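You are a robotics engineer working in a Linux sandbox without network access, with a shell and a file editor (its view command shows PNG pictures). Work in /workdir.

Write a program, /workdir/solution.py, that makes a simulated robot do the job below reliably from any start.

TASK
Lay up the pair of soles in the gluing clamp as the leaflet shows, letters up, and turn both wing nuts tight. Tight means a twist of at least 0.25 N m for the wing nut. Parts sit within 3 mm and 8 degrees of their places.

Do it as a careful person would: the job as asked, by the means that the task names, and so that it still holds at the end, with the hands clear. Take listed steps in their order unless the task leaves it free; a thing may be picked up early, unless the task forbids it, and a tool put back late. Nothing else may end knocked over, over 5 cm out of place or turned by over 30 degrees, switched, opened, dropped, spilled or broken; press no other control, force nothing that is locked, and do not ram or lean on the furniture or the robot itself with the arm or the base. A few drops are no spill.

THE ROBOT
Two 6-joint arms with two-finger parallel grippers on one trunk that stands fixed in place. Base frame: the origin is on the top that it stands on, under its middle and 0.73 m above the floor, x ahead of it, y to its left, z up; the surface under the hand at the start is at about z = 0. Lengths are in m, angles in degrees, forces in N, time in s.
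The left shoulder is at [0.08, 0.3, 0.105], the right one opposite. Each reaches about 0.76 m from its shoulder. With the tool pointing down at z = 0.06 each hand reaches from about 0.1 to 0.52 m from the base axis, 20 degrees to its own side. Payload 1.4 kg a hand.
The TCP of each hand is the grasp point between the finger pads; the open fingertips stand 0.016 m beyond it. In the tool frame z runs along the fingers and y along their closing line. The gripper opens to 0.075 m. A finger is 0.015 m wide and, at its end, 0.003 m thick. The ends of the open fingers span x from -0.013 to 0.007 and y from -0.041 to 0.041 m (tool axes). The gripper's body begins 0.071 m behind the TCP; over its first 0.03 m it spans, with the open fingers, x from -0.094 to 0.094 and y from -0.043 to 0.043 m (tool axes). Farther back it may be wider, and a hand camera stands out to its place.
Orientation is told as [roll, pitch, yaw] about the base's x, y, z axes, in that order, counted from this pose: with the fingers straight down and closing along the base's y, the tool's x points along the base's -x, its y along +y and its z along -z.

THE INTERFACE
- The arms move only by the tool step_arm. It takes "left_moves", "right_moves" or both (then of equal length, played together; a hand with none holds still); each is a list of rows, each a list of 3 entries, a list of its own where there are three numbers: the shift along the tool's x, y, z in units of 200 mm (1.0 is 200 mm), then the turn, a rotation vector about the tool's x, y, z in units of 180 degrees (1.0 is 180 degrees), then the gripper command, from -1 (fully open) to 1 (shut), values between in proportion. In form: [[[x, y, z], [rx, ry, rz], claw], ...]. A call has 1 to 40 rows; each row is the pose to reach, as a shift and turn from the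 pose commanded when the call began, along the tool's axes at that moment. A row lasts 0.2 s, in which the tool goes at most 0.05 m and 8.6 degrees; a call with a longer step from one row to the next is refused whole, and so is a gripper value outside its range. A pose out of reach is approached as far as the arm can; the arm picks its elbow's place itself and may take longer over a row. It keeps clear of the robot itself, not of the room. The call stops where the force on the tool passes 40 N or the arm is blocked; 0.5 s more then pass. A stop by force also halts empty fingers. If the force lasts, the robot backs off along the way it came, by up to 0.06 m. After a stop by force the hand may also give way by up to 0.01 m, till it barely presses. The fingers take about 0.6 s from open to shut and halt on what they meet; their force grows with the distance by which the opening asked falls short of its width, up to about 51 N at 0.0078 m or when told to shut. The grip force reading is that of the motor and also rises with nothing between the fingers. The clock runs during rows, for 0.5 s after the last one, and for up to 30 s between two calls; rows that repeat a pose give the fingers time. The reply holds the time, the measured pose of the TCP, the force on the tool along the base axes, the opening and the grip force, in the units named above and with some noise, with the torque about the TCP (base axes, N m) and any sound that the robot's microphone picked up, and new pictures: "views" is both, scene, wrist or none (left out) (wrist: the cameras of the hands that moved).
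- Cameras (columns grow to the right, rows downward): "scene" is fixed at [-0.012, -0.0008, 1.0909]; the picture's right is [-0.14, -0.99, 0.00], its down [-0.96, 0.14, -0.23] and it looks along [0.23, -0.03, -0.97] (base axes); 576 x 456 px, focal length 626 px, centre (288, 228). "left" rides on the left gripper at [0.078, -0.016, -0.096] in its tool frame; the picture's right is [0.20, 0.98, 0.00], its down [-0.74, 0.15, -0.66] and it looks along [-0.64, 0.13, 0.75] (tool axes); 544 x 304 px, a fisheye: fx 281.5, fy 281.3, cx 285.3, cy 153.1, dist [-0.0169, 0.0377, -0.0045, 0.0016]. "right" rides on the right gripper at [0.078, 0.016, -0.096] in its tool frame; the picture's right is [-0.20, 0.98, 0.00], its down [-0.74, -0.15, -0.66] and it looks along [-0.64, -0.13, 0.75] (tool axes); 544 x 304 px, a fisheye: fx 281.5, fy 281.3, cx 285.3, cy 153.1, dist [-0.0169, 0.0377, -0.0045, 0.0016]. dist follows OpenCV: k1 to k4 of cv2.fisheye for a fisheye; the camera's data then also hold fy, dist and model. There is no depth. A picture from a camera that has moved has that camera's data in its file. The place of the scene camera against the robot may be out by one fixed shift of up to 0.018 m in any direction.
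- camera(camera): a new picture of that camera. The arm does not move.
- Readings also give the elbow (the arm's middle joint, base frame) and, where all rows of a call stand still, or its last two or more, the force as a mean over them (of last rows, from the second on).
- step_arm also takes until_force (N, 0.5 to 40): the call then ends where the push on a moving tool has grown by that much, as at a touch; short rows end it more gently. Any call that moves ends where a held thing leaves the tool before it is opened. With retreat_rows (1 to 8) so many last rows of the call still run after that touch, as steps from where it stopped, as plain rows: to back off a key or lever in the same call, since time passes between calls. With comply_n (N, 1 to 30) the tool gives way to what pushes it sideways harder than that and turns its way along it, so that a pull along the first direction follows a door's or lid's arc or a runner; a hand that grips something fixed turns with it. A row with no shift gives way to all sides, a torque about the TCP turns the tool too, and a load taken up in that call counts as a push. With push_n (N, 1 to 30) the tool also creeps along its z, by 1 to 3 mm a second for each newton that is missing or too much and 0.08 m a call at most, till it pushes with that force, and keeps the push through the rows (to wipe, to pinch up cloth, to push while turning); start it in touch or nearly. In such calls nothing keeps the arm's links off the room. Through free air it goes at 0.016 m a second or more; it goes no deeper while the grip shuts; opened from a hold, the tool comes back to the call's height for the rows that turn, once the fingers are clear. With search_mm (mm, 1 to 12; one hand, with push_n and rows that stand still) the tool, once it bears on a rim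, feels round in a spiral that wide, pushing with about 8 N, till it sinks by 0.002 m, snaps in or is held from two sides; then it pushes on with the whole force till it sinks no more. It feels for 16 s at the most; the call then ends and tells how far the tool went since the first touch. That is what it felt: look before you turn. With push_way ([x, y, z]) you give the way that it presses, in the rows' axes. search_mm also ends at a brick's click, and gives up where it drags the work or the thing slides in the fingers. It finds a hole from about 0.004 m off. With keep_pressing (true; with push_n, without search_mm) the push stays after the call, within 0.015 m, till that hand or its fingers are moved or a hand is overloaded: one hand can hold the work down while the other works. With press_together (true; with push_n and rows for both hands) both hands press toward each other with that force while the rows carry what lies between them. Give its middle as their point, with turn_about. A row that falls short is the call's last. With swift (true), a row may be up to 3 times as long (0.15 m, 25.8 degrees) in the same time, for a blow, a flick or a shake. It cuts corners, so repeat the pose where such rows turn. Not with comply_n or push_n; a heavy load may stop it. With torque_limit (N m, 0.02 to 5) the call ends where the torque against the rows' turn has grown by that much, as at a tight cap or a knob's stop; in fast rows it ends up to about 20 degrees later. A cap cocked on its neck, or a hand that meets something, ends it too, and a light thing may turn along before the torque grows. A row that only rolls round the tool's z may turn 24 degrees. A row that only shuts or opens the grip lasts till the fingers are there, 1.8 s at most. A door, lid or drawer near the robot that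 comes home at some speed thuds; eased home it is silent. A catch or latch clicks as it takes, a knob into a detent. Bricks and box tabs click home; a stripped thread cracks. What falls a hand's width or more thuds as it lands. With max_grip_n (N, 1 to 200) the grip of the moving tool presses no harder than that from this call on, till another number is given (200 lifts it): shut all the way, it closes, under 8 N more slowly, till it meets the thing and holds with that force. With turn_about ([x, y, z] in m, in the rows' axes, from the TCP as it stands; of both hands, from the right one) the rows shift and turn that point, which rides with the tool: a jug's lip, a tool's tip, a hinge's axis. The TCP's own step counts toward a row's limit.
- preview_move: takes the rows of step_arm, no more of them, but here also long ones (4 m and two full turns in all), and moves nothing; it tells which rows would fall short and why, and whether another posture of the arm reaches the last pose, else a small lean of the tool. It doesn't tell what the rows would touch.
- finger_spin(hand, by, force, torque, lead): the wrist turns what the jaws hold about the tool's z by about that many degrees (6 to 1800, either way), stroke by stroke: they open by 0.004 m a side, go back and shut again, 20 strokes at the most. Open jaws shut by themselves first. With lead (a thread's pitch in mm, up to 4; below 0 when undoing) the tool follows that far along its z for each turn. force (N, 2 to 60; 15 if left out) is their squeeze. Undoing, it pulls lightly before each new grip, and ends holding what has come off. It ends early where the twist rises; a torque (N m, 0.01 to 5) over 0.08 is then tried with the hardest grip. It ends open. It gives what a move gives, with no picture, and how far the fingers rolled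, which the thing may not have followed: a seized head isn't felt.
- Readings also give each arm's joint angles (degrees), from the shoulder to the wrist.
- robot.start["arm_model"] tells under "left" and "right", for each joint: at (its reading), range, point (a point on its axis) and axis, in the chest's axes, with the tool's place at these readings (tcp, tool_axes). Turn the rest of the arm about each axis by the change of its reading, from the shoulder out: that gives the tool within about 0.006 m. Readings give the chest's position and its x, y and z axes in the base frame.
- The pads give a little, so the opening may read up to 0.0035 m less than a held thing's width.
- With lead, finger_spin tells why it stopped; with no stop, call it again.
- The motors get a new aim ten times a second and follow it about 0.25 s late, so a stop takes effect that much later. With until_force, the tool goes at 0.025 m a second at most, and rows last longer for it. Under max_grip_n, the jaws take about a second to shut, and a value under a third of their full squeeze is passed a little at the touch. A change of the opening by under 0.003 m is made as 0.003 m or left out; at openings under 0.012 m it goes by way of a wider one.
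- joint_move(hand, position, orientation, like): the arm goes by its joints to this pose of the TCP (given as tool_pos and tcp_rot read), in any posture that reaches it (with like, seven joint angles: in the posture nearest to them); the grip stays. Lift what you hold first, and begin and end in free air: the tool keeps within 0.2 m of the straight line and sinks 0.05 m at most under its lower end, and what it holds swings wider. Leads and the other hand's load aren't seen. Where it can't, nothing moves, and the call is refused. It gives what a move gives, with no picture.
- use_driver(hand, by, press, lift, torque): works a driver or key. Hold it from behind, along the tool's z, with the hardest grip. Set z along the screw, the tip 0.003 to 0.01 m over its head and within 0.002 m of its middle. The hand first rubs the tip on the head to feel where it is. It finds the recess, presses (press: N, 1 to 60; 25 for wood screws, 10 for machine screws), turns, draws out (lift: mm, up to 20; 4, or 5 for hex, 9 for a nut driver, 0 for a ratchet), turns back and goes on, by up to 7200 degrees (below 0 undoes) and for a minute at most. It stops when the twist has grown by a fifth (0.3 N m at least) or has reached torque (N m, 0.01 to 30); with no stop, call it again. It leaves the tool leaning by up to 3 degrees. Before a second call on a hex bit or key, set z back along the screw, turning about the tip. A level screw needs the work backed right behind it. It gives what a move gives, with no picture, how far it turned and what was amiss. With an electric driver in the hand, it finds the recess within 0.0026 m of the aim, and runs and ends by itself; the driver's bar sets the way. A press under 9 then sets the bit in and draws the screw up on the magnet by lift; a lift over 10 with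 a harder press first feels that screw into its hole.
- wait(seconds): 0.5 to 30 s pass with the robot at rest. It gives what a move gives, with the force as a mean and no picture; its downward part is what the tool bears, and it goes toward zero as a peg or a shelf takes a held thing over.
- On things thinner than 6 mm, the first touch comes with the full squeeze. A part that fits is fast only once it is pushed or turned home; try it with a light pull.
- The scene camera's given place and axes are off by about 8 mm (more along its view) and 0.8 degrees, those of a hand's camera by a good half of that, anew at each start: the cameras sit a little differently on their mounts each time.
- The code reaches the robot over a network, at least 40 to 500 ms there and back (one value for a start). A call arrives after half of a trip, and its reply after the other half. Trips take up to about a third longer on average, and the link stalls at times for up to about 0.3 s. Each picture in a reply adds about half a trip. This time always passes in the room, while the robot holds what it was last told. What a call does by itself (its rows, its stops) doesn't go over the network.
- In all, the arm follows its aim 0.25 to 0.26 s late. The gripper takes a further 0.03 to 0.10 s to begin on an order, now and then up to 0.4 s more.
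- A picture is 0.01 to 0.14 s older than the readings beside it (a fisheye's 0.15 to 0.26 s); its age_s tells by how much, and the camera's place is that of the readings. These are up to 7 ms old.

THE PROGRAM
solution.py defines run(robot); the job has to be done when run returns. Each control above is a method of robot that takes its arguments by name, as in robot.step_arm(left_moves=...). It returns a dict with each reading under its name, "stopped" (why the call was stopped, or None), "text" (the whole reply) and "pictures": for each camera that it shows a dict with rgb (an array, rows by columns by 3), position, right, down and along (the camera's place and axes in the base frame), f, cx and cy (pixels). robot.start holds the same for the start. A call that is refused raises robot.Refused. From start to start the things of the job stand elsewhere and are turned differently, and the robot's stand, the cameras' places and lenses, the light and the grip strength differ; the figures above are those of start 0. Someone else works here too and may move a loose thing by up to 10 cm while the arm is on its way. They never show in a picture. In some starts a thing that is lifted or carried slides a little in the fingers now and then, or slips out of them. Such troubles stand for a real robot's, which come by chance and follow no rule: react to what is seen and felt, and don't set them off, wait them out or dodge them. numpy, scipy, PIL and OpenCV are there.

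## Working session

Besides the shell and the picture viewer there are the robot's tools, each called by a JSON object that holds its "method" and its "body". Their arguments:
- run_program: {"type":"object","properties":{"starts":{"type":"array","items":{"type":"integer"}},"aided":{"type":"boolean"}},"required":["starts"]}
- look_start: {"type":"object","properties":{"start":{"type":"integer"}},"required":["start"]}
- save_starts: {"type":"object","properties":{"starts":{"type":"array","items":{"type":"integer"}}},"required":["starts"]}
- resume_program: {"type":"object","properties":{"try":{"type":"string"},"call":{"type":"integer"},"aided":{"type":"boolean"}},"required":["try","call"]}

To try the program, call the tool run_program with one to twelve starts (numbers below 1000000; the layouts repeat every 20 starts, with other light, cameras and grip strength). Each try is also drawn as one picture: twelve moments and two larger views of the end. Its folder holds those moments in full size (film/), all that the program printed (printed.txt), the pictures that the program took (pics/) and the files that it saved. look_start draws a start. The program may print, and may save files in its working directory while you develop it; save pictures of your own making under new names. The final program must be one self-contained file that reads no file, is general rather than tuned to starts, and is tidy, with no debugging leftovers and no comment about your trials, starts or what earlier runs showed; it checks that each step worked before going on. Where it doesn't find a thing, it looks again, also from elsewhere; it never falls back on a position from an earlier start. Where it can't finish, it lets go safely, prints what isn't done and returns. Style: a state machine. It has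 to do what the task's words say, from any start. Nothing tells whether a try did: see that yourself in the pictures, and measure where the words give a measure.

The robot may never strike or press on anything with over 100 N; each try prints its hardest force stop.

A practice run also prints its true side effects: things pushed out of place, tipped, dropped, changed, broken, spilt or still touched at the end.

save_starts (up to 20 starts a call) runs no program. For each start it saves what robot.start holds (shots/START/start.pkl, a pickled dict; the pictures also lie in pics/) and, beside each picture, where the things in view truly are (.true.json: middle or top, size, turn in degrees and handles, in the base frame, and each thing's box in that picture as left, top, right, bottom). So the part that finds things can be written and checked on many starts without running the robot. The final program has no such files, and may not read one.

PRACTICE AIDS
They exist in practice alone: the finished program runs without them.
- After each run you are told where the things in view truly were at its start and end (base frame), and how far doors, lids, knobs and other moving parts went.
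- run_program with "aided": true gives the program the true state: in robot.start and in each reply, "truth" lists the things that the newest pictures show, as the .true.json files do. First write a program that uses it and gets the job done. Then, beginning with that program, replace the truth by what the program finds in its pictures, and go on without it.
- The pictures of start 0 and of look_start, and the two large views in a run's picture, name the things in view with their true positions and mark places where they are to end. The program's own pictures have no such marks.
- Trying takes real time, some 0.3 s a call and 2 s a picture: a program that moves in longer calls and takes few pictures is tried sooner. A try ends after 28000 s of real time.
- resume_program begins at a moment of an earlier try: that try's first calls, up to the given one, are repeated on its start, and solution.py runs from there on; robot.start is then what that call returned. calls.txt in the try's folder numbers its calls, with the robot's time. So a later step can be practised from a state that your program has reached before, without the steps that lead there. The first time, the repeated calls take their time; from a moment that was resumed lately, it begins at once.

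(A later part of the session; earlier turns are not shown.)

```bash
cd /workdir; sed -n 1010,1480p dev/sol.py
```

```text
            near, reach, _ = prism.hit(carry(inverse(pose), eye), rays @ pose[:3, :3])
            met = tuple(cells[near].T)
            heights[met] = np.maximum(heights[met], far * (1 - reach))
        self.maps = {0: heights}

    def cells(self, points):
        return np.clip(((points[..., :2] - self.CORNER) / self.CELL + 0.5).astype(int), 0, self.CELLS - 1)

    def under(self, points, margin=0.0):
        """The greatest height within a margin round each point."""
        radius = int(round(margin / self.CELL))
        if radius not in self.maps:
            disc = cv2.getStructuringElement(cv2.MORPH_ELLIPSE, (2 * radius + 1,) * 2)
            self.maps[radius] = cv2.dilate(self.maps[0], disc)
        cells = self.cells(points)
        return self.maps[radius][cells[..., 0], cells[..., 1]]

    def gap(self, poses, points, margin):
        """For each pose, how far the points that it carries stay above everything."""
        points = carry_all(poses, points)
        return (points[..., 2] - self.under(points, margin)).min(1)


def gripper_points(opening, step):
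    """Points on the fingers, the gripper's body, its camera and the wrist, in the tool frame."""
    finger = np.vstack([np.linspace(a, b, int(length(b - a) / step) + 2) for piece in FINGER_PIECES
                        for a, b in itertools.combinations(FINGER[piece], 2)])
    first = np.unique(np.round(finger / step * 1.5), axis=0, return_index=True)[1]
    finger = np.vstack([FINGER, finger[first]]) + [0, opening / 2, 0]
    body = np.mgrid[-0.094:0.094:13j, -0.043:0.043:7j, -0.071:-0.071:1j].reshape(3, -1).T
    upper = np.vstack([np.mgrid[-0.094:0.108:4j, -0.045:0.045:2j, -0.09:-0.13:2j].reshape(3, -1).T,
                       np.mgrid[-0.09:0:2j, -0.045:0.045:2j, -0.18:-0.23:2j].reshape(3, -1).T])
    return np.vstack([finger, finger * [1, -1, 1], body, upper])


class Grasp:
    """The tool's pose in a part's frame, the width that it meets and how awkward it is.

    A final grasp will do for the clamp; a tipping one takes a part on its edge, to set it right.
    """

    def __init__(self, pose, width, cost, final=True, tipping=False):
        self.pose, self.width, self.cost, self.final, self.tipping = pose, width, cost, final, tipping
        self.opening = width + 10 * MM


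def pinch(x, y, height, yaw, pitch):
    """The tool from above, with the lowest corner of its fingertips at a height."""
    return tool_at((x, y, height + 6 * MM * abs(np.sin(pitch * RAD))), yaw, pitch) @ shift(z=-TIP)


def side_grasps(part):
    """Grasps from above, by two opposite sides."""
    flips, pitches = (0, 180), (0, -10, 10, -20, 20, -30, 30)
    if part.kind == "washer":
        return [Grasp(pinch(0, 0, 2 * MM, yaw, pitch), 22 * MM, abs(pitch) / 8)
                for yaw in range(0, 360, 30) for pitch in pitches]
    if part.kind == "bar":
        return [Grasp(pinch(x, 0, 2 * MM, yaw, pitch), 20 * MM, abs(pitch) / 8 + abs(x) * 100, final=x == 0)
                for x in (0, -35 * MM, 35 * MM) for yaw in flips for pitch in pitches]
    if part.kind == "nut":
        return [Grasp(pinch(0, 0, 2.5 * MM, yaw, pitch), 2 * HUB_RADIUS, abs(pitch) / 8, final=pitch == 0)
                for yaw in flips for pitch in pitches]
    # Each place has its x, y, slant and width; the heel and the ball serve where the waist is hemmed in.
    height, waist = 2 * MM, [(-30, 2.6, 4.8, 51), (-24, 3.1, 4.8, 51), (-18, 3.6, 4, 51)]
    if part.kind == "pad":
        height, waist = 3 * MM, [(-30, 1.5, 2, 55), (-24, 1.5, 2, 55), (-15, 1.3, 1, 55)]
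    return [Grasp(pinch(x * MM, y * MM * part.side, height, yaw + slant * part.side, pitch), width * MM,
                  pitch ** 2 / 40 + abs(x + 24) / 12 + yaw / 180 + 10 * spare, final=not spare)
            for spare, places in enumerate((waist, [(-50, 2.3, 3, 50), (33, 0.7, -11, 63)]))
            for x, y, slant, width in places for yaw in flips for pitch in pitches]


def face_grasps(part):
    """Grasps by the upper and the lower face, over either edge."""
    found, thickness = [], THICKNESS[part.kind]
    for x, angle in itertools.product((0, -22 * MM, 22 * MM) if part.long else (0,), (-90, 90)):
        frame = shift(x, 0, thickness / 2) @ turn(0, angle)
        points = carry(inverse(frame), part.points)
        height = max(points[np.abs(points[:, 0]) < 6 * MM, 2].max() - 12 * MM, 0)
        found += [Grasp(frame @ pinch(0, 0, height, yaw, pitch) @ shift(x=MM), thickness + MM,
                        abs(pitch) / 8 + abs(x) * 100, final=False, tipping=True)
                  for yaw in (0, 180) for pitch in (0, -15, 15)]
    return found


class Leg:
    """One carry: which hand takes the part how, where it lets go, and how the part then rests."""

    def __init__(self, hand, grasp, target, rest=None):
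        self.hand, self.grasp, self.target = hand, grasp, target
        self.final = rest is None
        self.rest = target if self.final else rest


class Planner:
    """Finds the fewest and easiest carries that bring a part to one of its goal poses."""

    LEG, LIFT, DRAW = 12.0, 20 * MM, 30 * MM
    # What it costs if the gripper comes within these margins of a thing, where it has to and where it may choose.
    TIGHT = [(0, np.inf), (2 * MM, 8), (4 * MM, 1.5), (8 * MM, 1)]
    LOOSE = [(6 * MM, np.inf), (10 * MM, 3)]

    def __init__(self, options, estimate, board, part):
        self.options, self.filter, self.board, self.part = list(options), estimate, board, part
        self.relief = Relief(estimate.solids([part]))

    def costs(self, poses, margins, allowed=True, moves=(shift(z=LIFT),)):
        """For each option and pose of the part: the cost of holding it there and through the moves."""
        table, shapes = np.full((len(self.options), len(poses)), np.inf), {}
        for row, (hand, grasp), wanted in zip(table, self.options, np.broadcast_to(allowed, table.shape)):
            if grasp.opening not in shapes:
                shapes[grasp.opening] = gripper_points(grasp.opening, 4 * MM + 1.5 * margins[0][0])
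            tools = poses[wanted] @ grasp.pose
            room = np.min([hand.room(tools)] + [hand.room(move @ tools) for move in moves], axis=0)
            able = np.flatnonzero(room > 1)
            cost = grasp.cost / 2 + np.interp(room[able], (1, 3.5, 9), (18, 2.2, 0))
            points = carry_all(tools[able], shapes[grasp.opening])
            for margin, price in margins:
                cost += np.where((points[..., 2] - self.relief.under(points, margin)).min(1) < 0.5 * MM, price, 0)
            row[np.flatnonzero(wanted)[able]] = cost
        return table

    def spots(self):
        """Poses of the part on free, firm places of the board, and their costs; soles are best laid on battens."""
        grid = [BOARD_SIZE[axis] * np.linspace(-0.44, 0.44, count) for axis, count in enumerate((13, 31))]
        racks = [BATTEN_X.mean() + np.array([-15, 0, 15]) * MM, BATTEN_Y]
        places = [*itertools.product(*grid), *itertools.product(*racks)]
        turns = np.array([turn(2, yaw) for yaw in range(0, 360, 30)])
        poses = (np.array([self.board.pose @ shift(*place) for place in places])[:, None] @ turns).reshape(-1, 4, 4)
        ground, things = Relief(self.board.solids()), Relief(self.filter.solids([self.part, self.board]))
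        runners = [[(end * x * MM, y * MM, 0) for x in range(30, 70, 4)] for end in (1, -1) for y in (12, -12)]
        props = np.min([ground.under(carry_all(poses, runner)).max(1) for runner in runners], axis=0)
        bridged = (props > BOARD_Z + 3 * MM) & self.part.long
        points = carry_all(poses, self.part.points)
        poses[:, 2, 3] = ground.under(points, 8 * MM).max(1)
        around = points + 0.1 * (points - poses[:, None, :3, 3])
        firm = bridged | (ground.under(around).min(1) > np.maximum(poses[:, 2, 3] - MM, BOARD_Z / 2))
        free = firm & (things.under(points, 6 * MM).max(1) == 0)
        near = things.under(points[free], 14 * MM).max(1) > 0
        return poses[free], 5.0 * near + 7.0 * (self.part.kind in GLUED) * ~bridged[free]

    def plan(self, pose, goals, entry, holder=None):
        """The legs from a pose to a goal, or None; `entry` lists the moves needed at the goal.

        With a holder, a pair of hand and grasp, the part is already in that hand.
        """
        if holder is None:
            first = self.costs(pose[None], self.TIGHT)[:, 0]
        else:
            first = np.r_[0, np.full(len(self.options), np.inf)]
            self.options.insert(0, holder)
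        last = self.costs(goals, self.TIGHT, [[grasp.final] for _, grasp in self.options], entry)
        ways = [(first, [])]
        if (first + last.min(1)).min() > self.LEG:
            ways += self.relays(first, pose[:3, 3], goals[0, :3, 3])
        reached, trail = min(ways, key=lambda way: (way[0] + last.min(1)).min())
        total = reached + last.min(1)
        row = total.argmin()
        legs = [Leg(*self.options[row], goals[last[row].argmin()])]
        for rests, releases, carriers in trail[::-1]:
            rest, row = rests[row], carriers[row]
            legs.insert(0, Leg(*self.options[row], rest @ releases[row], rest))
        return legs if np.isfinite(total.min()) else None

    def relays(self, first, start, end):
        """With one, two and three rests on the way: each option's cost to hold the part, and the trail there."""
        rests, drawbacks = self.spots()
        if not len(rests):
            return []
        tipping = np.array([grasp.tipping for _, grasp in self.options])
        take = self.costs(rests, self.LOOSE, ~tipping[:, None])
        put, releases = take.copy(), np.tile(np.eye(4), (len(take), 1, 1))
        for row in np.flatnonzero(tipping & np.isfinite(first)):
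            way, only = np.sign(self.options[row][1].pose[1, 2]), np.arange(len(take))[:, None] == row
            releases[row] = tipped(self.part, way)
            put[row] = np.max([self.costs(rests @ shift(y=-way * drawn) @ releases[row], self.LOOSE, only)[row]
                               for drawn in (0, self.DRAW)], axis=0)
        put += self.LEG + drawbacks + 6 * (length(rests[:, :3, 3] - start) + length(rests[:, :3, 3] - end))
        ways = [(first, [])]
        for _ in range(3):
            reached, trail = ways[-1]
            arrive = reached[:, None] + put
            onward = arrive.min(0) + take
            spots = onward.argmin(1)
            ways.append((onward.min(1), trail + [(rests[spots], releases, arrive.argmin(0)[spots])]))
        return ways[1:]

    def drag(self, pose):
        """A leg on which the shut fingers draw a hemmed-in part by its top to where it can be taken, or None."""
        shut, middle = gripper_points(0, 4 * MM), self.part.points.mean(0)
        core, (x, y, _) = 0.9 * self.part.points + 0.1 * middle, carry(pose, middle)
        tools = np.array([pinch(x, y, 0, yaw, pitch) for pitch in (0, -15, 15) for yaw in range(0, 360, 30)])
        tools[:, 2, 3] -= Relief(self.part.solids()).gap(tools, shut, 0)
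        ways = np.array([shift(*step) for far in (20, 30, 45) for step in circle(far * MM, count=12)])
        costs = self.costs(ways @ pose, self.LOOSE).min(0) + 100 * length(ways[:, :3, 3])
        for way in ways[np.argsort(costs)[:np.isfinite(costs).sum()]]:
            stages = np.array([shift(*share * way[:3, 3]) for share in np.linspace(0, 1, 5)])
            if self.relief.gap(stages[1:] @ pose, core, 0).min() < -3 * MM:
                continue
            for tool, hand in itertools.product(tools, self.filter.hands):
                if hand.room(stages @ tool).min() > 4 and self.relief.gap(stages @ tool, shut, 4 * MM).min() > 2 * MM:
                    return Leg(hand, Grasp(inverse(pose) @ tool, 0, 0, final=False), way @ pose, way @ pose)
        return None


def tipped(part, way):
    """A part that leans on its edge toward +y or -y, a little above the ground."""
    edge = shift(y=way * (way * part.points[part.points[:, 2] < 0.5 * MM, 1]).max())
    return above(edge @ turn(0, -way * (30 if part.kind == "nut" else 45)) @ inverse(edge), 5 * MM)


def backed(tool, distance):
    """The tool drawn back along the faces of its fingers, as steeply as they stand."""
    closing = tool[:3, 1]
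    return shift(*distance * unit(np.array([0, 0, 1]) - closing[2] * closing)) @ tool


def within_reach(hand, pose, points, relief, margin, floor):
    """The pose, leant outward as far as the reach needs and raised to keep its gap above things."""
    bearing = unit(hand.posture(pose)[:2])
    leans = np.array([nudged(pose, np.r_[0, 0, 0, lean * bearing[1], -lean * bearing[0], 0])
                      for lean in np.arange(0, 50, 2.0)])
    lowest = carry_all(leans, points)[..., 2].min(1)
    leans[:, 2, 3] += np.maximum(np.maximum(8 * MM - relief.gap(leans, points, margin), floor - lowest), 0)
    able = np.flatnonzero(hand.room(leans) > 1.5)
    return leans[able[0]] if len(able) else None


def route(hand, start, end, points, relief, floor=0.0):
    """Poses that lead up from the start, across above everything and down to the end, or None.

    The way across may draw the arm in or stretch it out, where that lets it stay lower.
    """
    def across(tuck):
        ends = [hand.posture(start), hand.posture(end)]
        inner = [np.r_[posture[:2] - tuck * unit(posture[:2]), posture[2:]] for posture in ends]
        stops = [ends[0], *inner, ends[1]] if tuck else ends
        return np.array([hand.posed(posture) for first, last in zip(stops, stops[1:]) for posture in np.linspace(
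            first, last, int(max(length((last - first)[:2]) / 0.02, np.abs(last - first)[3:].max() / 7)) + 2)])

    ways = [(tuck, across(tuck)) for tuck in (0, 0.04, 0.09, -0.08)]
    for margin in (24 * MM, 12 * MM, 6 * MM):
        found = []
        for tuck, way in ways:
            rise = np.maximum(12 * MM - relief.gap(way, points, margin), floor - carry_all(way, points)[..., 2].min(1))
            height = (way[:, 2, 3] + np.maximum(rise, 0)).max()
            up, down = ([above(pose, z - pose[2, 3]) for z in np.arange(pose[2, 3] + 0.015, height, 0.015)]
                        for pose in (start, end))
            level = [above(pose, height - pose[2, 3]) for pose in way]
            poses = [pose if hand.room(pose) > 1.5 else within_reach(hand, pose, points, relief, margin, 0)
                     for pose in up + level + down[::-1]]
            if all(pose is not None for pose in poses):
                found.append((height + 0.7 * abs(tuck), poses + [end]))
        if found:
            return min(found, key=lambda entry: entry[0])[1]
    return None


# ---------------------------------------------------------------- motion

# The upward force that tells of a touch (N).
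TOUCH = 6


def line(start, end, stride, swing):
    """Poses from start (left out) to end in even steps."""
    step = between(start, end)
    count = int(max(1, np.ceil(length(step[:3]) / stride), np.ceil(length(step[3:]) / swing)))
    return [nudged(start, step * (k + 1) / count) for k in range(count)]


class Rig:
    """Moves the hands to true poses and keeps the filter up with the readings."""

    def __init__(self, robot, hands, estimate):
        self.robot, self.hands, self.filter = robot, hands, estimate
        self.stopped = None

    def play(self, hand, steps, **options):
        """One call of rows, given as poses in the tool's frame. Tells whether it ran to its end."""
        claw = float(np.clip(1 - 2 * hand.claw / FULL_OPENING, -1, 1))
        last, steps = steps[-1], [between(np.eye(4), step) for step in steps]
        rows = [[(step[:3] / 0.2).tolist(), (step[3:] / 180).tolist(), claw] for step in steps]
        try:
            reply = self.robot.step_arm(**{hand.name + "_moves": rows}, **options)
        except self.robot.Refused as refusal:
            self.stopped = str(refusal)
            return False
        for each in self.hands:
            before = each.joints
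            each.read(reply)
            if np.abs(each.joints - before).max() > 0.3:
                self.filter.travelled(each, each.joints - before)
        self.stopped = reply["stopped"]
        # The joints hunt round their aim, so only a part of a small miss is taken for real.
        miss = between(hand.reading, hand.aim @ last)
        known = not self.stopped and "push_n" not in options
        hand.aim = nudged(hand.reading, known * miss * min(0.7, 1.5 * MM / (length(miss[:3]) + 1e-9)))
        return not self.stopped

    def move(self, hand, poses, stride=0.03, swing=8.0, **options):
        """Lead the tool through true poses, unless one of them is well out of reach."""
        if hand.room(np.array(poses)).min() < -10:
            return False
        aims = [hand.aim]
        for pose in poses:
            aims += line(aims[-1], hand.chain(hand.joints_for(pose))[0], stride, swing)
        aims.append(aims[-1])
        return all(self.play(hand, [inverse(aims[first]) @ aim for aim in aims[first + 1:first + 41]], **options)
                   for first in range(0, len(aims) - 1, 40))

    def reach(self, hand, pose, stride):
        """Move to a nearby pose, and once more if the tool has ended clearly off it in free air."""
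        self.move(hand, [pose], stride)
        if length((hand.pose - pose)[:3, 3]) > 1.8 * MM and hand.force[2] < TOUCH:
            self.move(hand, [pose], stride)

    def jaws(self, hand, opening, force=200):
        hand.claw = min(opening, FULL_OPENING)
        self.play(hand, [np.eye(4)] * 2, max_grip_n=force)

    def recall(self, hand, joints):
        """Reckon with other readings of a hand, to work through an earlier view."""
        self.filter.travelled(hand, joints - hand.joints)
        hand.joints = joints

    def look(self, hand):
        return View(hand, self.robot.camera(camera=hand.name)["pictures"][hand.name])


# ---------------------------------------------------------------- the job

GRIP = {"midsole": 16, "footbed": 16, "bar": 200, "nut": 200}
# Above this height nothing stands on the board.
SKY = BOARD_Z + STUD_TOP + 22 * MM
# The left hand's places for looking over its half of the table: x, y, yaw and pitch.
POSTS = np.array([(0.39, 0.30, 0, -8), (0.38, 0.47, 10, -10), (0.23, 0.48, 10, 0), (0.22, 0.31, 0, 0),
                  (0.22, 0.14, -20, 0), (0.26, 0.10, -90, 0), (0.26, -0.03, -90, 0), (0.38, 0.12, -20, -15)])
# Where to try for a stud, along the tool's x and y; the camera judges x the worst.
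PECKS = np.array([(0, 0), (2, 0), (-2, 0), (0, 0), (0, 2), (0, -2),
                  (4, 0), (-4, 0), (2, 2), (2, -2), (-2, 2), (-2, -2)]) * MM
# The soft arm falls short by this much when it drags something.
DRAG_LAG = 16 * MM
# The thread: its pitch, how far a nut runs down it, and the half turns that this may take.
PITCH, RUN, FEWEST_STROKES, STROKES = 1.25 * MM, 7 * MM, 10, 16
# The twist that counts as tight, and the reading that proves it in spite of the joints' friction (N m).
TIGHT, FIRM = 0.25, 0.75
# A nut trails the turning hand by this angle, with a wing against a finger.
WING_LAG = 21


class Seat:
    """A place in the clamp, in the bed's frame, and the part that has been put there."""

    def __init__(self, name, kind, side, pose, clear):
        self.name, self.kind, self.side, self.pose = name, kind, side, pose
        self.rise = clear - pose[2, 3]
        self.part = None

    def goals(self, bed):
        """The poses in which a part fits here."""
        step = {"bar": 180, "washer": 30, "nut": 10}.get(self.kind, 360)
        return np.array([bed.pose @ self.pose @ turn(2, yaw) for yaw in range(0, 360, step)])

    def entry(self, bed):
        """The moves that a hand needs room for when it holds a part at the seat."""
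        axis = bed.pose @ self.pose
        turns = (-60, -120, -180) if self.kind == "nut" else ()
        return [shift(z=self.rise)] + [axis @ turn(2, yaw) @ inverse(axis) for yaw in turns]


def seats():
    """The leaflet's steps in their order."""
    steps, level = [], PLATE
    for kind in SOLES:
        steps += [Seat(f"{name} {kind}", kind, side, shift(0, side * SOLE_Y, level), PIN_TOP + 4 * MM)
                  for name, side in (("left", 1), ("right", -1))]
        level += THICKNESS[kind]
    level -= GROOVE_DEPTH
    for kind, height in (("bar", level), ("washer", level + THICKNESS["bar"]), ("nut", STUD_TOP - LEAD_IN)):
        steps += [Seat(f"{name} {kind}", kind, 0, flat(x, 0, height, 90), STUD_TOP + 4 * MM)
                  for name, x in (("toe", STUD_X), ("heel", -STUD_X))]
    return steps


def alike(planned, seen):
    """Whether a plan for one pose of a part still holds for another."""
    change = between(planned, seen)
    return length(change[:3]) < 8 * MM and length(change[3:]) < 7


def note(*words):
    print(*words, flush=True)


class Job:
    """The state machine. Each state is a method that returns the next state."""

    TRIES, SURVEYS = 20, 8

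    def __init__(self, robot):
        self.hands = [Hand(1, robot.start), Hand(-1, robot.start)]
        self.bed, self.board, self.seats = Body("bed", "bed"), Body("board", "board"), seats()
        self.parts = [Body(seat.name if seat.side else seat.kind, seat.kind, seat.side) for seat in self.seats]
        self.filter = Filter(self.hands, [self.bed, self.board] + self.parts)
        self.rig = Rig(robot, self.hands, self.filter)
        self.seat = self.part = self.origin = self.leg = self.options = self.first = None
        self.tries = self.misses = self.searches = self.surveys = self.strokes = 0
        self.snug = False

    def run(self):
        state = self.survey
        while state is not None:
            state = state()

    @property
    def laid(self):
        return [seat.part for seat in self.seats if seat.part is not None]

    @property
    def place(self):
        """The pose of the current seat; for a bar, a washer or a nut it lies on the stud's axis."""
        return self.bed.pose @ self.seat.pose

    @property
    def marks(self):
        """The clamp and the top of what lies in it, by which a camera finds its place."""
        return [self.bed] + [part for part in self.laid if part.kind != "nut"][-6:]

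    # ------------------------------------------------------------ getting about

    def shape(self, hand):
        """Points of the gripper and of what it holds, in the tool frame."""
        points = gripper_points(hand.width, 10 * MM)
        return points if hand.held is None else np.vstack([points, carry(hand.held.local, hand.held.points)])

    def relief(self):
        return Relief(self.filter.solids([hand.held for hand in self.hands]))

    def go(self, hand, pose, floor=0.0):
        """Take a hand over everything to a pose, with the other hand out of the way."""
        other = self.hands[hand is self.hands[0]]
        if other.side * other.pose[1, 3] < 0.4 and other.side * pose[1, 3] > other.side * other.pose[1, 3] - 0.5:
            self.park(other)
        poses = route(hand, hand.pose, pose, self.shape(hand), self.relief(), floor)
        return poses is not None and self.rig.move(hand, poses)

    def park(self, hand):
        pose = tool_at((0.26, 0.47 * hand.side, 0.14), 0)
        poses = route(hand, hand.pose, pose, self.shape(hand), self.relief(), SKY)
        self.rig.move(hand, poses or [above(hand.pose, 0.05), pose])

    def hover(self, hand, pose, height):
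        """A pose within reach at a height over another."""
        raised = within_reach(hand, above(pose, height), self.shape(hand), self.relief(), 4 * MM, 0)
        return above(pose, height) if raised is None else raised

    # ------------------------------------------------------------ looking

    def look(self, hand):
        """A new picture, with the hand's errors brought up to date from the clamp and the board."""
        return self.anchor(self.rig.look(hand))

    def anchor(self, view, needed=0.45):
        self.filter.loosen(self.bed, doubt(0.1, 0, 0, 0.04))
        view.edges, view.shows_clamp = None, False
        if self.filter.observe(view, self.marks + [self.board], needed) >= needed:
            fits = view.edges.fits[view.edges.owner < len(self.marks)]
            view.shows_clamp = fits.sum() > 0.5 * len(fits) + 3
        return view
```

```bash
cd /workdir; sed -n 1480,1790p dev/sol.py
```

```text
        return view

    def clamp_in_place(self, view):
        """Whether the view shows the clamp where it was, or only a little pushed aside."""
        start = self.filter.state()
        if not view.shows_clamp:
            self.filter.loosen(self.bed, doubt(4, 0, 0, 3))
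            if not self.anchor(view, 0.65).shows_clamp:
                self.filter.restore(start)
        return view.shows_clamp

    def measure(self, view, body, *doubts):
        """Fit a body to a view, with ever wider doubt while it fits badly; returns the share that fits, or 0."""
        start, best = self.filter.state(), (0.0, None)
        for sigmas, enough in zip(doubts, (0.72, 0.6, 0)):
            self.filter.restore(start)
            self.filter.loosen(body, sigmas)
            share = self.filter.observe(view, [body], 0.45)
            if share > best[0] + 0.1 * (best[0] >= 0.45):
                best = share, self.filter.state()
            if best[0] > enough:
                break
        self.filter.restore(best[1] if best[0] >= 0.45 else start)
        return best[0] * (best[0] >= 0.45)

    def likeliest(self, view, body, poses, sigmas, needed):
        """Fit a body from each of several poses and keep the best; the first is favoured a little."""
        start, best = self.filter.state(), (-1.0, None)
        for index, pose in enumerate(poses):
            self.filter.restore(start)
            self.filter.put(body, body.parent, pose, sigmas)
            share = self.filter.observe(view, [body], 0) - 0.04 * (index > 0)
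            if share > best[0]:
                best = share, self.filter.state()
        self.filter.restore(best[1] if best[0] >= needed else start)
        return best[0] >= needed

    def measure_resting(self, view, part, *wider):
        lean = min(0.2 + tilt(part.pose) / 15, 6)
        wide = doubt(5, 3, 7, 6) if self.searches else doubt(5, 0.3, lean, 6)
        return self.measure(view, part, doubt(2, 0.2, lean, 3), wide, *wider)

    def measure_held(self, view, part, may_slide=True):
        """Fit the part in the fingers; a long one that fits badly may have slid or swung far in them."""
        slight = np.array([0.7 * MM, 0.3 * MM, 0.2 * MM, 0.3, 0.7, 0.7])
        loose = np.array([4 * MM, 0.7 * MM, 1.5 * MM, 1.5, 6, 3])
        share = self.measure(view, part, slight, loose)
        if share < 0.6 and part.long and may_slide:
            poses = [part.parent.pose @ turn(1, swing) @ part.local @ shift(x=slide * MM)
                     for swing in (0, -14, 14) for slide in (0, -9, 9, -18, 18, -27, 27, -36, 36)]
            self.likeliest(view, part, poses, loose, max(share + 0.2, 0.6))

    def tour(self):
        """Pictures from all posts of both hands; later tours stray from the posts."""
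        views = []
        for hand in self.hands:
            if hand.held is None:
                hand.claw = FULL_OPENING
            strays = self.filter.random.uniform(-1, 1, POSTS.shape) * (0.02, 0.04, 20, 4) * (self.surveys > 1)
            for x, y, yaw, pitch in POSTS + strays:
                self.go(hand, self.hover(hand, tool_at((x, y * hand.side, 0.145), yaw * hand.side, pitch), 0), SKY)
                views.append(self.rig.look(hand))
        return views

    def orient(self, views):
        """Find the board and the clamp in views of both hands, and learn the arms' errors from them."""
        if not self.find_board(views, 20):
            return False
        finder = Finder(self.filter, views, "steel")
        found = finder.candidates(self.bed)
        if not found:
            return False
        rough = flat(*found[0][1][:2, 3], BOARD_Z, heading(found[0][1]))
        ranked = finder.ranked(self.bed, rough)
        finders = [[Finder(self.filter, [view], "steel") for view in [v for v in ranked if v.hand is hand][:3]]
                   for hand in self.hands]
        self.filter.put(self.bed, None, rough, doubt(30, 0.2, 0.05, 5))
        return self.lock(finders[0], range(4)) and self.lock(finders[1], [0]) and self.find_board(views, 6)

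    def register(self, views):
        """Work out the camera's place for each view, from the clamp outward; tells whether the clamp showed."""
        clamp = self.bed.pose[:3, 3]
        for view in sorted(views, key=lambda view: length((carry(view.camera, (0, 0, 0.25)) - clamp)[:2])):
            self.rig.recall(view.hand, view.joints)
            self.anchor(view)
            if view.hand.held is None:
                self.filter.observe_fingers(view)
            view.fix(self.board)
        return sum(view.shows_clamp for view in views) > 2

    def find_board(self, views, millimetres):
        self.board.local = None
        pose = Finder(self.filter, views, "mat").middle()
        if pose is not None:
            self.filter.put(self.board, None, pose, doubt(millimetres, 0.2, 0.05, millimetres / 6))
            self.filter.furniture = furniture(self.board)
        return pose is not None

    def lock(self, finders, quarters):
        """Fit one hand's view to the clamp, whose square plate may be turned by these quarter turns."""
        start, rough = self.filter.state(), self.bed.pose
        for finder in finders:
            view, results = finder.views[0], []
            poses = [pose for _, pose in finder.candidates(self.bed)[:4]] or [rough]
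            seen = min(poses, key=lambda pose: length((pose - rough)[:2, 3]))
            sight = np.r_[unit(seen[:3, 3] - view.camera[:3, 3]) * 20 * MM, 0, 0, 0]
            noise = np.diag(doubt(4, 4, 6, 2) ** 2) + np.outer(sight, sight)
            for quarter in quarters:
                self.rig.recall(view.hand, view.joints)
                self.bed.local = rough @ turn(2, 90 * quarter)
                yaw = heading(self.bed.pose) + wrap(heading(seen) - heading(rough), 90)
                self.filter.suggest(view, self.bed, flat(*seen[:2, 3], BOARD_Z, yaw), noise)
                results.append((self.filter.observe(view, self.marks), self.filter.state()))
                self.filter.restore(start)
            share, state = max(results, key=lambda result: result[0])
            if share > (0.62 if self.laid else 0.72):
                self.filter.restore(state)
                return True
        return False

    def find(self, views, bodies, lean=0.0):
        """Look for one of some like bodies in all views together, then in each alone. Returns it, or None."""
        colour = bodies[0].prisms[0].colour
        screens = [part for part in self.parts if part.known and not lean]
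        finder = Finder(self.filter, views, colour, screens)
        scouts = (Finder(self.filter, [view], colour, screens) for view in views if len(views) > 1)
        found = (finder.settle(bodies, self.board, lean, scout) for scout in itertools.chain([finder], scouts))
        return next(filter(None, found), None)

    def find_parts(self, views, lean=0.0):
        """Look in the views for every part whose place is not known, the big ones first."""
        for kind in dict.fromkeys(part.kind for part in self.parts):
            lost = [part for part in self.parts if part.kind == kind and part.local is None]
            while lost and self.find(views, lost, lean):
                lost = [part for part in lost if part.local is None]

    # ------------------------------------------------------------ states

    def survey(self):
        """Look over the whole table and find the board, the clamp and the loose parts."""
        self.surveys += 1
        if self.surveys > self.SURVEYS:
            return self.give_up
        views = self.tour()
        if self.part is None or self.part.parent not in self.hands:
            for part in set(self.parts) - set(self.laid):
                part.local = None
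        # The battens are left out while it is not known what covers them.
        prisms, self.board.prisms = self.board.prisms, self.board.prisms[:2]
        found = (self.bed.known or self.orient(views)) and self.register(views)
        self.board.prisms = prisms
        for hand in self.hands:
            self.rig.recall(hand, hand.solve(hand.reading)[0])
        if not found:
            note("The clamp was not found; looking again")
            self.bed.local = None
            return self.survey
        self.filter.furniture = furniture(self.board)
        for lean in (0, 8):
            self.find_parts(views, lean)
        return self.choose if self.seat is None else self.plan

    def search(self):
        """Look for the part from several sides round the place where it was."""
        hand, part = self.leg.hand, self.part
        place, part.local, views = part.pose[:3, 3], None, []
        self.searches += 1
        if self.searches % 3 == 0:
            return self.survey
        bearing = np.arctan2(*(place - hand.base)[1::-1]) / RAD
        self.rig.move(hand, [self.hover(hand, hand.pose, max(SKY + TIP - hand.pose[2, 3], 0))], stride=0.015)
        hand.claw = FULL_OPENING
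        for back, yaw in ((0.02, 0), (0.04, 60), (0.11, 0), (0.04, -60)):
            pose = flat(*place[:2], SKY + TIP, bearing + yaw) @ shift(x=-back) @ DOWN
            self.go(hand, self.hover(hand, pose, 0), SKY)
            views.append(self.look(hand))
            views[-1].fix(self.board)
            if self.searches == 1 and len(views) % 2 == 0 and self.find(views, [part]):
                return self.plan
        return self.plan if self.find(views, [part], 8) else self.survey

    def choose(self):
        """Take up the leaflet's next step."""
        self.seat = next((seat for seat in self.seats if seat.part is None), None)
        if self.seat is None:
            return self.finish
        free = [part for part in self.parts if (part.kind, part.side) == (self.seat.kind, self.seat.side)
                and part not in self.laid]
        self.part = min(free, key=lambda part: length((part.pose - self.place)[:3, 3]) if part.known else np.inf)
        self.options = list(itertools.product(self.hands, side_grasps(self.part) + face_grasps(self.part)))
        self.tries = self.searches = 0
        return self.plan

    def plan(self):
        """Decide on the next carry of the part."""
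        self.tries += 1
        held = self.part.parent in self.hands
        if self.tries > self.TRIES + 3 * held:
            return self.give_up
        if not self.part.known:
            note("The", self.part.name, "was not found; looking again")
            return self.survey
        planner = Planner(self.options, self.filter, self.board, self.part)
        holder = None
        if held:
            # A part that will not go into its place is put down and taken anew.
            grasp, final = self.leg.grasp, self.leg.final and self.misses < 2 and self.tries <= self.TRIES
            holder = self.leg.hand, Grasp(above(inverse(self.part.local), 2 * MM), grasp.width, 0, final, grasp.tipping)
        legs = planner.plan(self.part.pose, self.seat.goals(self.bed), self.seat.entry(self.bed), holder)
        if legs is not None:
            self.leg = legs[0]
            return self.carry if held else self.approach
        note("No way found to carry the", self.part.name)
        if held:
            self.leg = Leg(*holder, self.origin, self.origin)
            return self.carry
        leg = planner.drag(self.part.pose)
        self.leg = leg or self.leg
        return self.drag if leg else self.survey

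    def drag(self):
        """Draw a hemmed-in part into the open, with the shut fingers pressed lightly on its top."""
        hand, part, rig = self.leg.hand, self.part, self.rig
        way, hand.claw = (self.leg.target - part.pose)[:3, 3], 0
        over = self.hover(hand, part.pose @ self.leg.grasp.pose, 0.04)
        if self.go(hand, over, self.floor(hand, part.pose)) and self.measure_resting(self.look(hand), part):
            rig.move(hand, [above(part.pose @ self.leg.grasp.pose, 3 * MM)], stride=6 * MM)
            rig.move(hand, [hand.pose] * 6, push_n=5)
            rig.move(hand, [shift(*way + DRAG_LAG * unit(way)) @ hand.pose], stride=3 * MM, push_n=5)
            rig.move(hand, [above(hand.pose, Planner.LIFT)], stride=6 * MM)
        return self.search

    def approach(self):
        """Bring the open hand over the part and find the part exactly."""
        hand, grasp, part = self.leg.hand, self.leg.grasp, self.part
        planned = part.pose
        hand.claw = grasp.opening + 12 * MM
        if not self.go(hand, self.hover(hand, planned @ grasp.pose, 0.055), self.floor(hand, planned)):
            grasp.cost += 4
            self.park(hand)
            return self.plan
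        view = self.look(hand)
        if not self.measure_resting(view, part):
            local, part.local = part.local, None
            view.fix(self.board)
            if not self.find([view], [part]):
                part.local = local
                return self.search
        return self.grip if alike(planned, part.pose) else self.plan

    def floor(self, hand, pose):
        """Long ways lead over the height of the studs, wherever the clamp may have been put meanwhile."""
        return SKY - 12 * MM if length((hand.pose - pose)[:2, 3]) > 0.1 else 0.0

    def grip(self):
        """Close on the part, lift it and see how it sits in the fingers."""
        hand, grasp, part, rig = self.leg.hand, self.leg.grasp, self.part, self.rig
        top = carry(part.pose, part.points)[:, 2].max()
        hand.claw = grasp.opening
        planned, tool = part.pose, part.pose @ grasp.pose
        rig.move(hand, [backed(tool, min(top - carry(tool, (0, 0, TIP))[2] + 7 * MM, Planner.LIFT))], stride=0.012)
        if not self.measure_resting(self.look(hand), part):
            return self.search
        if not alike(planned, part.pose):
            return self.plan
        tool = part.pose @ grasp.pose
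        rig.move(hand, [backed(tool, 5 * MM)], stride=5 * MM)
        if hand.force[2] < TOUCH:
            rig.reach(hand, tool, 3 * MM)
        if length((hand.pose - tool)[:3, 3]) < 3.5 * MM and hand.force[2] < 2.5 * TOUCH:
            rig.jaws(hand, 0, GRIP.get(part.kind, 30))
        if not 0.75 * grasp.width - 2.5 * MM < hand.width < grasp.width + 3.5 * MM:
            note("The fingers did not close well on the", part.name)
            rig.jaws(hand, grasp.opening)
            rig.move(hand, [backed(hand.pose, Planner.LIFT)], stride=0.01)
            grasp.cost += 4
            return self.search
        self.origin, seated = part.pose, inverse(hand.pose) @ part.pose
        seated[1, 3] += (inverse(grasp.pose) - seated)[1, 3]
        self.filter.put(part, hand, hand.pose @ seated, np.array([MM, 0.6 * MM, 0.6 * MM, 0.7, 1.5, 1.5]))
        hand.held, self.misses = part, 0
        if part.kind in FOAM and not grasp.tipping:
            part.prisms = build(part.kind, part.side, min(1.0, hand.width / grasp.width))
        rig.move(hand, [above(hand.pose, Planner.LIFT)], stride=6 * MM)
        if self.holding() and not grasp.tipping:
            self.measure_held(rig.look(hand), part)
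        return self.carry

    def holding(self):
        gone = "left the tool" in str(self.rig.stopped)
        return not gone and self.leg.hand.width > 0.6 * self.leg.grasp.width - 2 * MM

    def slid(self):
        """Whether the part sits so differently in the fingers that the plan may not hold."""
        change = between(inverse(self.leg.grasp.pose), self.part.local)
        return length(change[:3]) > 8 * MM or (self.part.long and length(change[3:]) > 10)

    def target(self, height=0.0):
        """The tool's pose that holds the part at a height over where it is to be let go."""
        goal = self.leg.target
        if self.leg.final:
            goals = self.seat.goals(self.bed)
            goal = goals[np.einsum("nij,ij->n", goals[:, :3, :3], goal[:3, :3]).argmax()]
        return above(goal, height) @ inverse(self.part.local)

    def carry(self):
        """Take the part over its place and line it up there."""
        hand, rise = self.leg.hand, self.seat.rise if self.leg.final else 8 * MM
        if not self.holding():
            return self.dropped
        if self.slid() or min(hand.room(self.target()), hand.room(self.target(rise))) < 0.8:
```

```bash
cd /workdir; sed -n 1790,2050p dev/sol.py
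```

```text
        if self.slid() or min(hand.room(self.target()), hand.room(self.target(rise))) < 0.8:
            self.leg.grasp.cost += 4
            return self.plan
        arrived = self.go(hand, self.hover(hand, self.target(), rise + 8 * MM))
        for height in (4 * MM, MM):
            if not self.holding():
                return self.dropped
            if not arrived:
                return self.plan
            view = self.look(hand)
            if self.leg.grasp.tipping:
                return self.set_right
            if self.leg.final and not self.clamp_in_place(view):
                note("The clamp is not where it was")
                self.bed.local = None
                return self.survey
            self.measure_held(view, self.part)
            if self.slid():
                return self.plan
            arrived = self.rig.move(hand, [self.target(rise + height)], stride=5 * MM)
        return self.insert if self.leg.final else self.set_down

    @property
    def height(self):
        """How high the held part is over the place where it is to be let go."""
        return (self.leg.hand.pose - self.target())[2, 3]

    def lower(self, start, end, stage, aside=np.eye(4)):
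        """Lower the held part in stages; tells whether nothing held it up."""
        hand = self.leg.hand
        for height in np.linspace(start, end, int(np.ceil(max(start - end, 0) / stage)) + 1)[1:]:
            self.rig.move(hand, [aside @ self.target(height)], stride=3 * MM)
            if hand.force[2] > TOUCH or not self.holding():
                return False
        return True

    def set_right(self):
        """Set the leaning part on its edge and draw the lower finger out from under it."""
        hand = self.leg.hand
        self.rig.move(hand, [self.target()], stride=4 * MM)
        self.lower(0, -10 * MM, 3 * MM)
        self.rig.jaws(hand, self.leg.grasp.width + 7 * MM)
        self.rig.move(hand, [shift(*-Planner.DRAW * unit(hand.pose[:2, 2])) @ hand.pose], stride=3 * MM)
        self.let_go(self.board, self.leg.rest, 0.045)
        return self.plan

    def set_down(self):
        """Put the part down on the board, to be taken anew."""
        self.lower(8 * MM, -0.5 * MM, 5 * MM)
        if not self.holding():
            return self.dropped
        self.let_go(self.board, self.leg.rest, 0.045)
        return self.plan

    def let_go(self, parent, pose, height):
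        hand = self.leg.hand
        self.rig.jaws(hand, self.leg.grasp.opening - 2 * MM)
        self.filter.put(self.part, parent, pose, doubt(1.5, 0.4, 0.3, 1.5))
        self.part.prisms = build(self.part.kind, self.part.side)
        hand.held = None
        self.rig.move(hand, [above(hand.pose, Planner.LIFT), self.hover(hand, hand.pose, height)], stride=8 * MM)

    def insert(self):
        """Lower the part between the pins or onto the stud."""
        hand, seat, part, rig = self.leg.hand, self.seat, self.part, self.rig
        entered = self.lower(seat.rise, seat.rise - 11 * MM, 3 * MM) if seat.side else self.find_stud()
        if entered and part.kind != "nut":
            entered = self.lower(self.height, 10 * MM if part.kind == "bar" else -1.5 * MM, 7 * MM)
        if entered and part.kind == "bar":
            self.work_in()
        if not self.holding():
            return self.dropped
        for other in self.laid[-4:]:
            self.filter.loosen(other, doubt(0.6, 0.3, 0.1, 0.4))
        self.measure_held(self.look(hand), part, may_slide=False)
        if not self.sits(inverse(self.bed.pose) @ part.pose, 2.5 * MM if seat.side else 5 * MM, 3.5 * MM):
            note("The", part.name, "did not go down into its place")
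            self.misses += 1
            rig.move(hand, [above(hand.pose, seat.rise + 4 * MM - self.height)], stride=5 * MM)
            return self.plan
        if part.kind == "nut":
            return self.start_thread
        self.let_go(self.bed, self.place @ turn(2, heading(inverse(self.place) @ part.pose)), max(seat.rise, 0.045))
        return self.check_bar if part.kind == "bar" else self.check

    def find_stud(self):
        """Get the part's hole over the stud, with light pecks round about if it lands on the stud's top."""
        hand, expected = self.leg.hand, self.seat.rise - 4 * MM
        top, deepest = expected, (np.inf, None)
        for peck in PECKS:
            # A peck that went much deeper than a later one was in the hole after all.
            aside = shift(*unit(hand.pose[:2, :2].T).T @ peck)
            if deepest[0] < top - 3 * MM:
                aside, deepest = deepest[1], (np.inf, None)
            raised = above(hand.pose, max(top + 5 * MM - self.height, 0))
            self.rig.move(hand, [raised, aside @ self.target(top + 5 * MM), aside @ self.target(top + 3 * MM)], 3 * MM)
            self.lower(top + 3 * MM, top - 7 * MM, 2 * MM, aside)
            if not self.holding():
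                break
            if self.height < top - 3 * MM:
                # The stud's axis and top tell better than the camera how the part sits in the fingers.
                felt = shift(*(self.place - self.part.pose)[:2, 3], expected - top)
                self.filter.put(self.part, hand, felt @ self.part.pose, doubt(0.6, 0.6, 0.6, 0.8))
                return True
            top = max(top, self.height)
            if self.height < deepest[0]:
                deepest = self.height, shift(*(hand.pose - self.target())[:2, 3])
        return False

    def work_in(self):
        """Wag a bar down its stud, past the thread's end and into the grooves; this squares up the pads."""
        hand, phases = self.leg.hand, np.arange(1, 55) * 30 * RAD
        sizes = np.minimum(np.linspace(4, 0, len(phases)), 1)
        heights = np.maximum(10 * MM - 0.6 * MM * np.arange(len(phases)), -2 * MM)
        for sense in (1, -1, 1):
            wags = [flat(size * 1.5 * MM * np.cos(1.5 * phase), size * 2.5 * MM * np.sin(1.5 * phase), height,
                         size * 6 * np.sin(phase)) for phase, size, height in zip(sense * phases, sizes, heights)]
            self.rig.move(hand, [self.place @ wag @ inverse(self.place) @ self.target() for wag in wags])
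            if self.height < 3.5 * MM or not self.holding():
                break
            self.rig.move(hand, [self.target(12 * MM)], stride=3 * MM)

    def sits(self, pose, across, up):
        """Whether a pose in the bed's frame is that of the current seat."""
        error = inverse(self.seat.pose) @ pose
        period = {"bar": 180, "washer": 1, "nut": 1}.get(self.seat.kind, 360)
        heights = carry(error, self.part.points)[:, 2] - self.part.points[:, 2]
        return (length(error[:2, 3]) < across and heights.max() < up
                and abs(wrap(heading(error), period)) < 4)

    def check(self):
        """See that the part lies in its place."""
        if not self.measure_resting(self.look(self.leg.hand), self.part, doubt(4, 3, 4, 6)):
            return self.search
        if not self.sits(self.part.local, 2.5 * MM, 3.5 * MM):
            note("The", self.part.name, "lies out of place")
            return self.plan
        self.seat.part = self.part
        return self.choose

    def check_bar(self):
        """See from the side that the bar lies down in the grooves, and not on their rims."""
        hand, bar = self.leg.hand, self.part
        cocked = [shift(y=-y) @ turn(0, 9 * np.sign(y)) @ shift(y=y) for y in (0.01, -0.01)]
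        changes, level, seen = [np.eye(4), shift(z=GROOVE_DEPTH)] + cocked, bar.local, False
        for pose in sorted((hand.pose @ shift(y=y) for y in (0.085, -0.085)), key=lambda pose: -hand.room(pose)):
            self.go(hand, self.hover(hand, pose, 0))
            view = self.look(hand)
            poses = [self.bed.pose @ level @ change for change in changes]
            if self.likeliest(view, bar, poses, doubt(0.6, 0.15, 0.15, 1), 0.45):
                seen = True
                if self.sits(bar.local, 2.5 * MM, 2 * MM):
                    self.seat.part = bar
                    return self.choose
        note("The bar lies out of place")
        return self.plan if seen else self.search

    def dropped(self):
        """Take it that the part has fallen under the hand."""
        note("The", self.part.name, "slipped out of the fingers")
        self.let_go(self.board, self.part.pose, Planner.LIFT)
        return self.search

    def start_thread(self):
        """Leave the nut to the stud, and keep the grip for the first stroke."""
        self.first = inverse(self.place) @ self.target()
        self.strokes, self.snug = 0, False
        self.filter.put(self.part, self.bed, self.place @ self.first @ self.part.local, doubt(0.3, 1, 0.3, 3))
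        self.leg.hand.held = None
        return self.run_down

    @property
    def turned(self):
        """How far the hand has gone clockwise in this stroke."""
        return 90 - wrap(heading(inverse(self.place) @ self.leg.hand.pose) - heading(self.first) + 90)

    def swept(self, pose, start, end):
        """The pose carried clockwise round the stud from one angle to another."""
        angles = np.linspace(start, end, int(abs(end - start) / 7.5) + 2)[1:]
        return [self.place @ turn(2, -angle) @ inverse(self.place) @ pose for angle in angles]

    def run_down(self):
        """Give the nut half a turn, unless it comes to bear; the first strokes press it into the thread."""
        hand = self.leg.hand
        options = {"push_n": 5} if self.strokes % STROKES < 2 else {}
        self.snug = not self.rig.move(hand, self.swept(hand.pose, 0, 180), torque_limit=TIGHT, **options)
        return self.tighten if self.snug else self.regrip

    def tighten(self):
        """Go on slowly with the stroke till the nut stands a firm twist."""
        hand = self.leg.hand
        for _ in range(12):
            if self.turned > 170:
                break
            self.rig.move(hand, self.swept(hand.pose, 0, min(174 - self.turned, 60)), swing=2, torque_limit=2 * TIGHT)
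            self.rig.move(hand, self.swept(hand.pose, 0, 5))
            if hand.torque[2] > FIRM:
                return self.release if self.strokes >= FEWEST_STROKES else self.back_off
        return self.regrip

    def regrip(self):
        """Open, turn back and take the hub anew, as much lower as the nut has gone."""
        hand, rig = self.leg.hand, self.rig
        self.strokes += 1
        sink = RUN if self.snug and self.strokes > FEWEST_STROKES else min(self.strokes % STROKES * PITCH / 2, RUN)
        rig.jaws(hand, 0.06)
        if self.strokes == 2 * STROKES:
            return self.leave_nut
        rig.move(hand, self.swept(above(self.place @ self.first, -sink), self.turned, 0))
        if self.strokes % 3 == 0:
            self.look(hand)
        rig.reach(hand, above(self.place @ self.first, -sink), 3 * MM)
        rig.jaws(hand, 0)
        if hand.width < 1.4 * HUB_RADIUS:
            return self.leave_nut
        return self.tighten if self.snug else self.run_down

    def back_off(self):
        """The nut has jammed high on the stud: undo the stroke and begin it anew."""
        hand = self.leg.hand
        self.tries += 4
        self.rig.move(hand, self.swept(hand.pose, 0, -self.turned))
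        return self.run_down if self.tries < self.TRIES else self.leave_nut

    def leave_nut(self):
        """The thread has not taken the nut: look where it is."""
        note("The nut did not run down the stud")
        self.let_go(self.board, self.part.pose, 0.045)
        return self.search

    def release(self):
        """Let go of the tight nut."""
        hand = self.leg.hand
        pose = above(self.place, -RUN) @ turn(2, heading(inverse(self.place) @ hand.pose) + WING_LAG)
        self.rig.jaws(hand, 0.06)
        self.filter.put(self.part, self.bed, pose, doubt(0.3, 0.5, 0.3, 3))
        self.rig.move(hand, [above(hand.pose, 0.03)], stride=8 * MM)
        self.seat.part = self.part
        return self.choose

    def give_up(self):
        """Put down whatever is in the fingers."""
        for hand in self.hands:
            if hand.held is not None:
                gap = self.relief().gap(hand.pose[None], self.shape(hand), 0)[0]
                self.rig.move(hand, [above(hand.pose, -gap)], stride=5 * MM)
                self.let_go(self.board, self.part.pose, 0.045)
        return self.finish

    def finish(self):
        """Take the hands away and tell what is left undone."""
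        for hand in self.hands:
            self.park(hand)
        left = [seat.name for seat in self.seats if seat.part is None]
        note("Not done: " + ", ".join(left) if left else "The soles are laid up and both wing nuts are tight")


def run(robot):
    Job(robot).run()
```

```bash
cd /workdir; export OMP_NUM_THREADS=1 OPENBLAS_NUM_THREADS=1; cat dev/peck.py; ls runs/034_start324 | head -20; grep -n -i "did not\|insert\|start_thread" runs/034_start324/trace.txt | tail -20
```

```text
from rp import *
import sys
def track(name,a,b):
    r=Run(name);j=r.job;out=[]
    f0=[f for f in r.FITS if f['call']<=a][-1];r.restore(f0['after'])
    h=[h for h in j.hands if h.held is not None][0];part=h.held;seat=[s for s in j.seats if s.part is None][0];S=j.bed.pose@seat.pose
    for i in range(a,b+1):
        n,k,o=r.L[i]
        if n!='step_arm': out.append('\n  CAM');continue
        h.read(o);P=part.pose;d=(P-S)[:3,3];ax=unit(h.pose[:2,:2].T)
        m=k[h.name+'_moves']
        out.append(('\n  ' if len(m)>3 else ' ')+'(%.1f %.1f z%.1f F%.0f)'%(*(ax@d[:2]*1e3),d[2]*1e3,h.force[2]))
    print(name,''.join(out))
track(sys.argv[1],int(sys.argv[2]),int(sys.argv[3]))
calls.txt
film
film.png
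fits.pkl
log.pkl
pics
printed.txt
solution.py
steps.pkl
trace.txt
195:[307] insert -> check_bar
234:[380] insert -> check_bar
300:[468] insert -> start_thread
301:[468] start_thread -> run_down
355:[614] ## The nut did not go down into its place
356:[615] insert -> plan
367:[661] ## The nut did not go down into its place
368:[662] insert -> plan
391:[710] insert -> start_thread
392:[710] start_thread -> run_down
```

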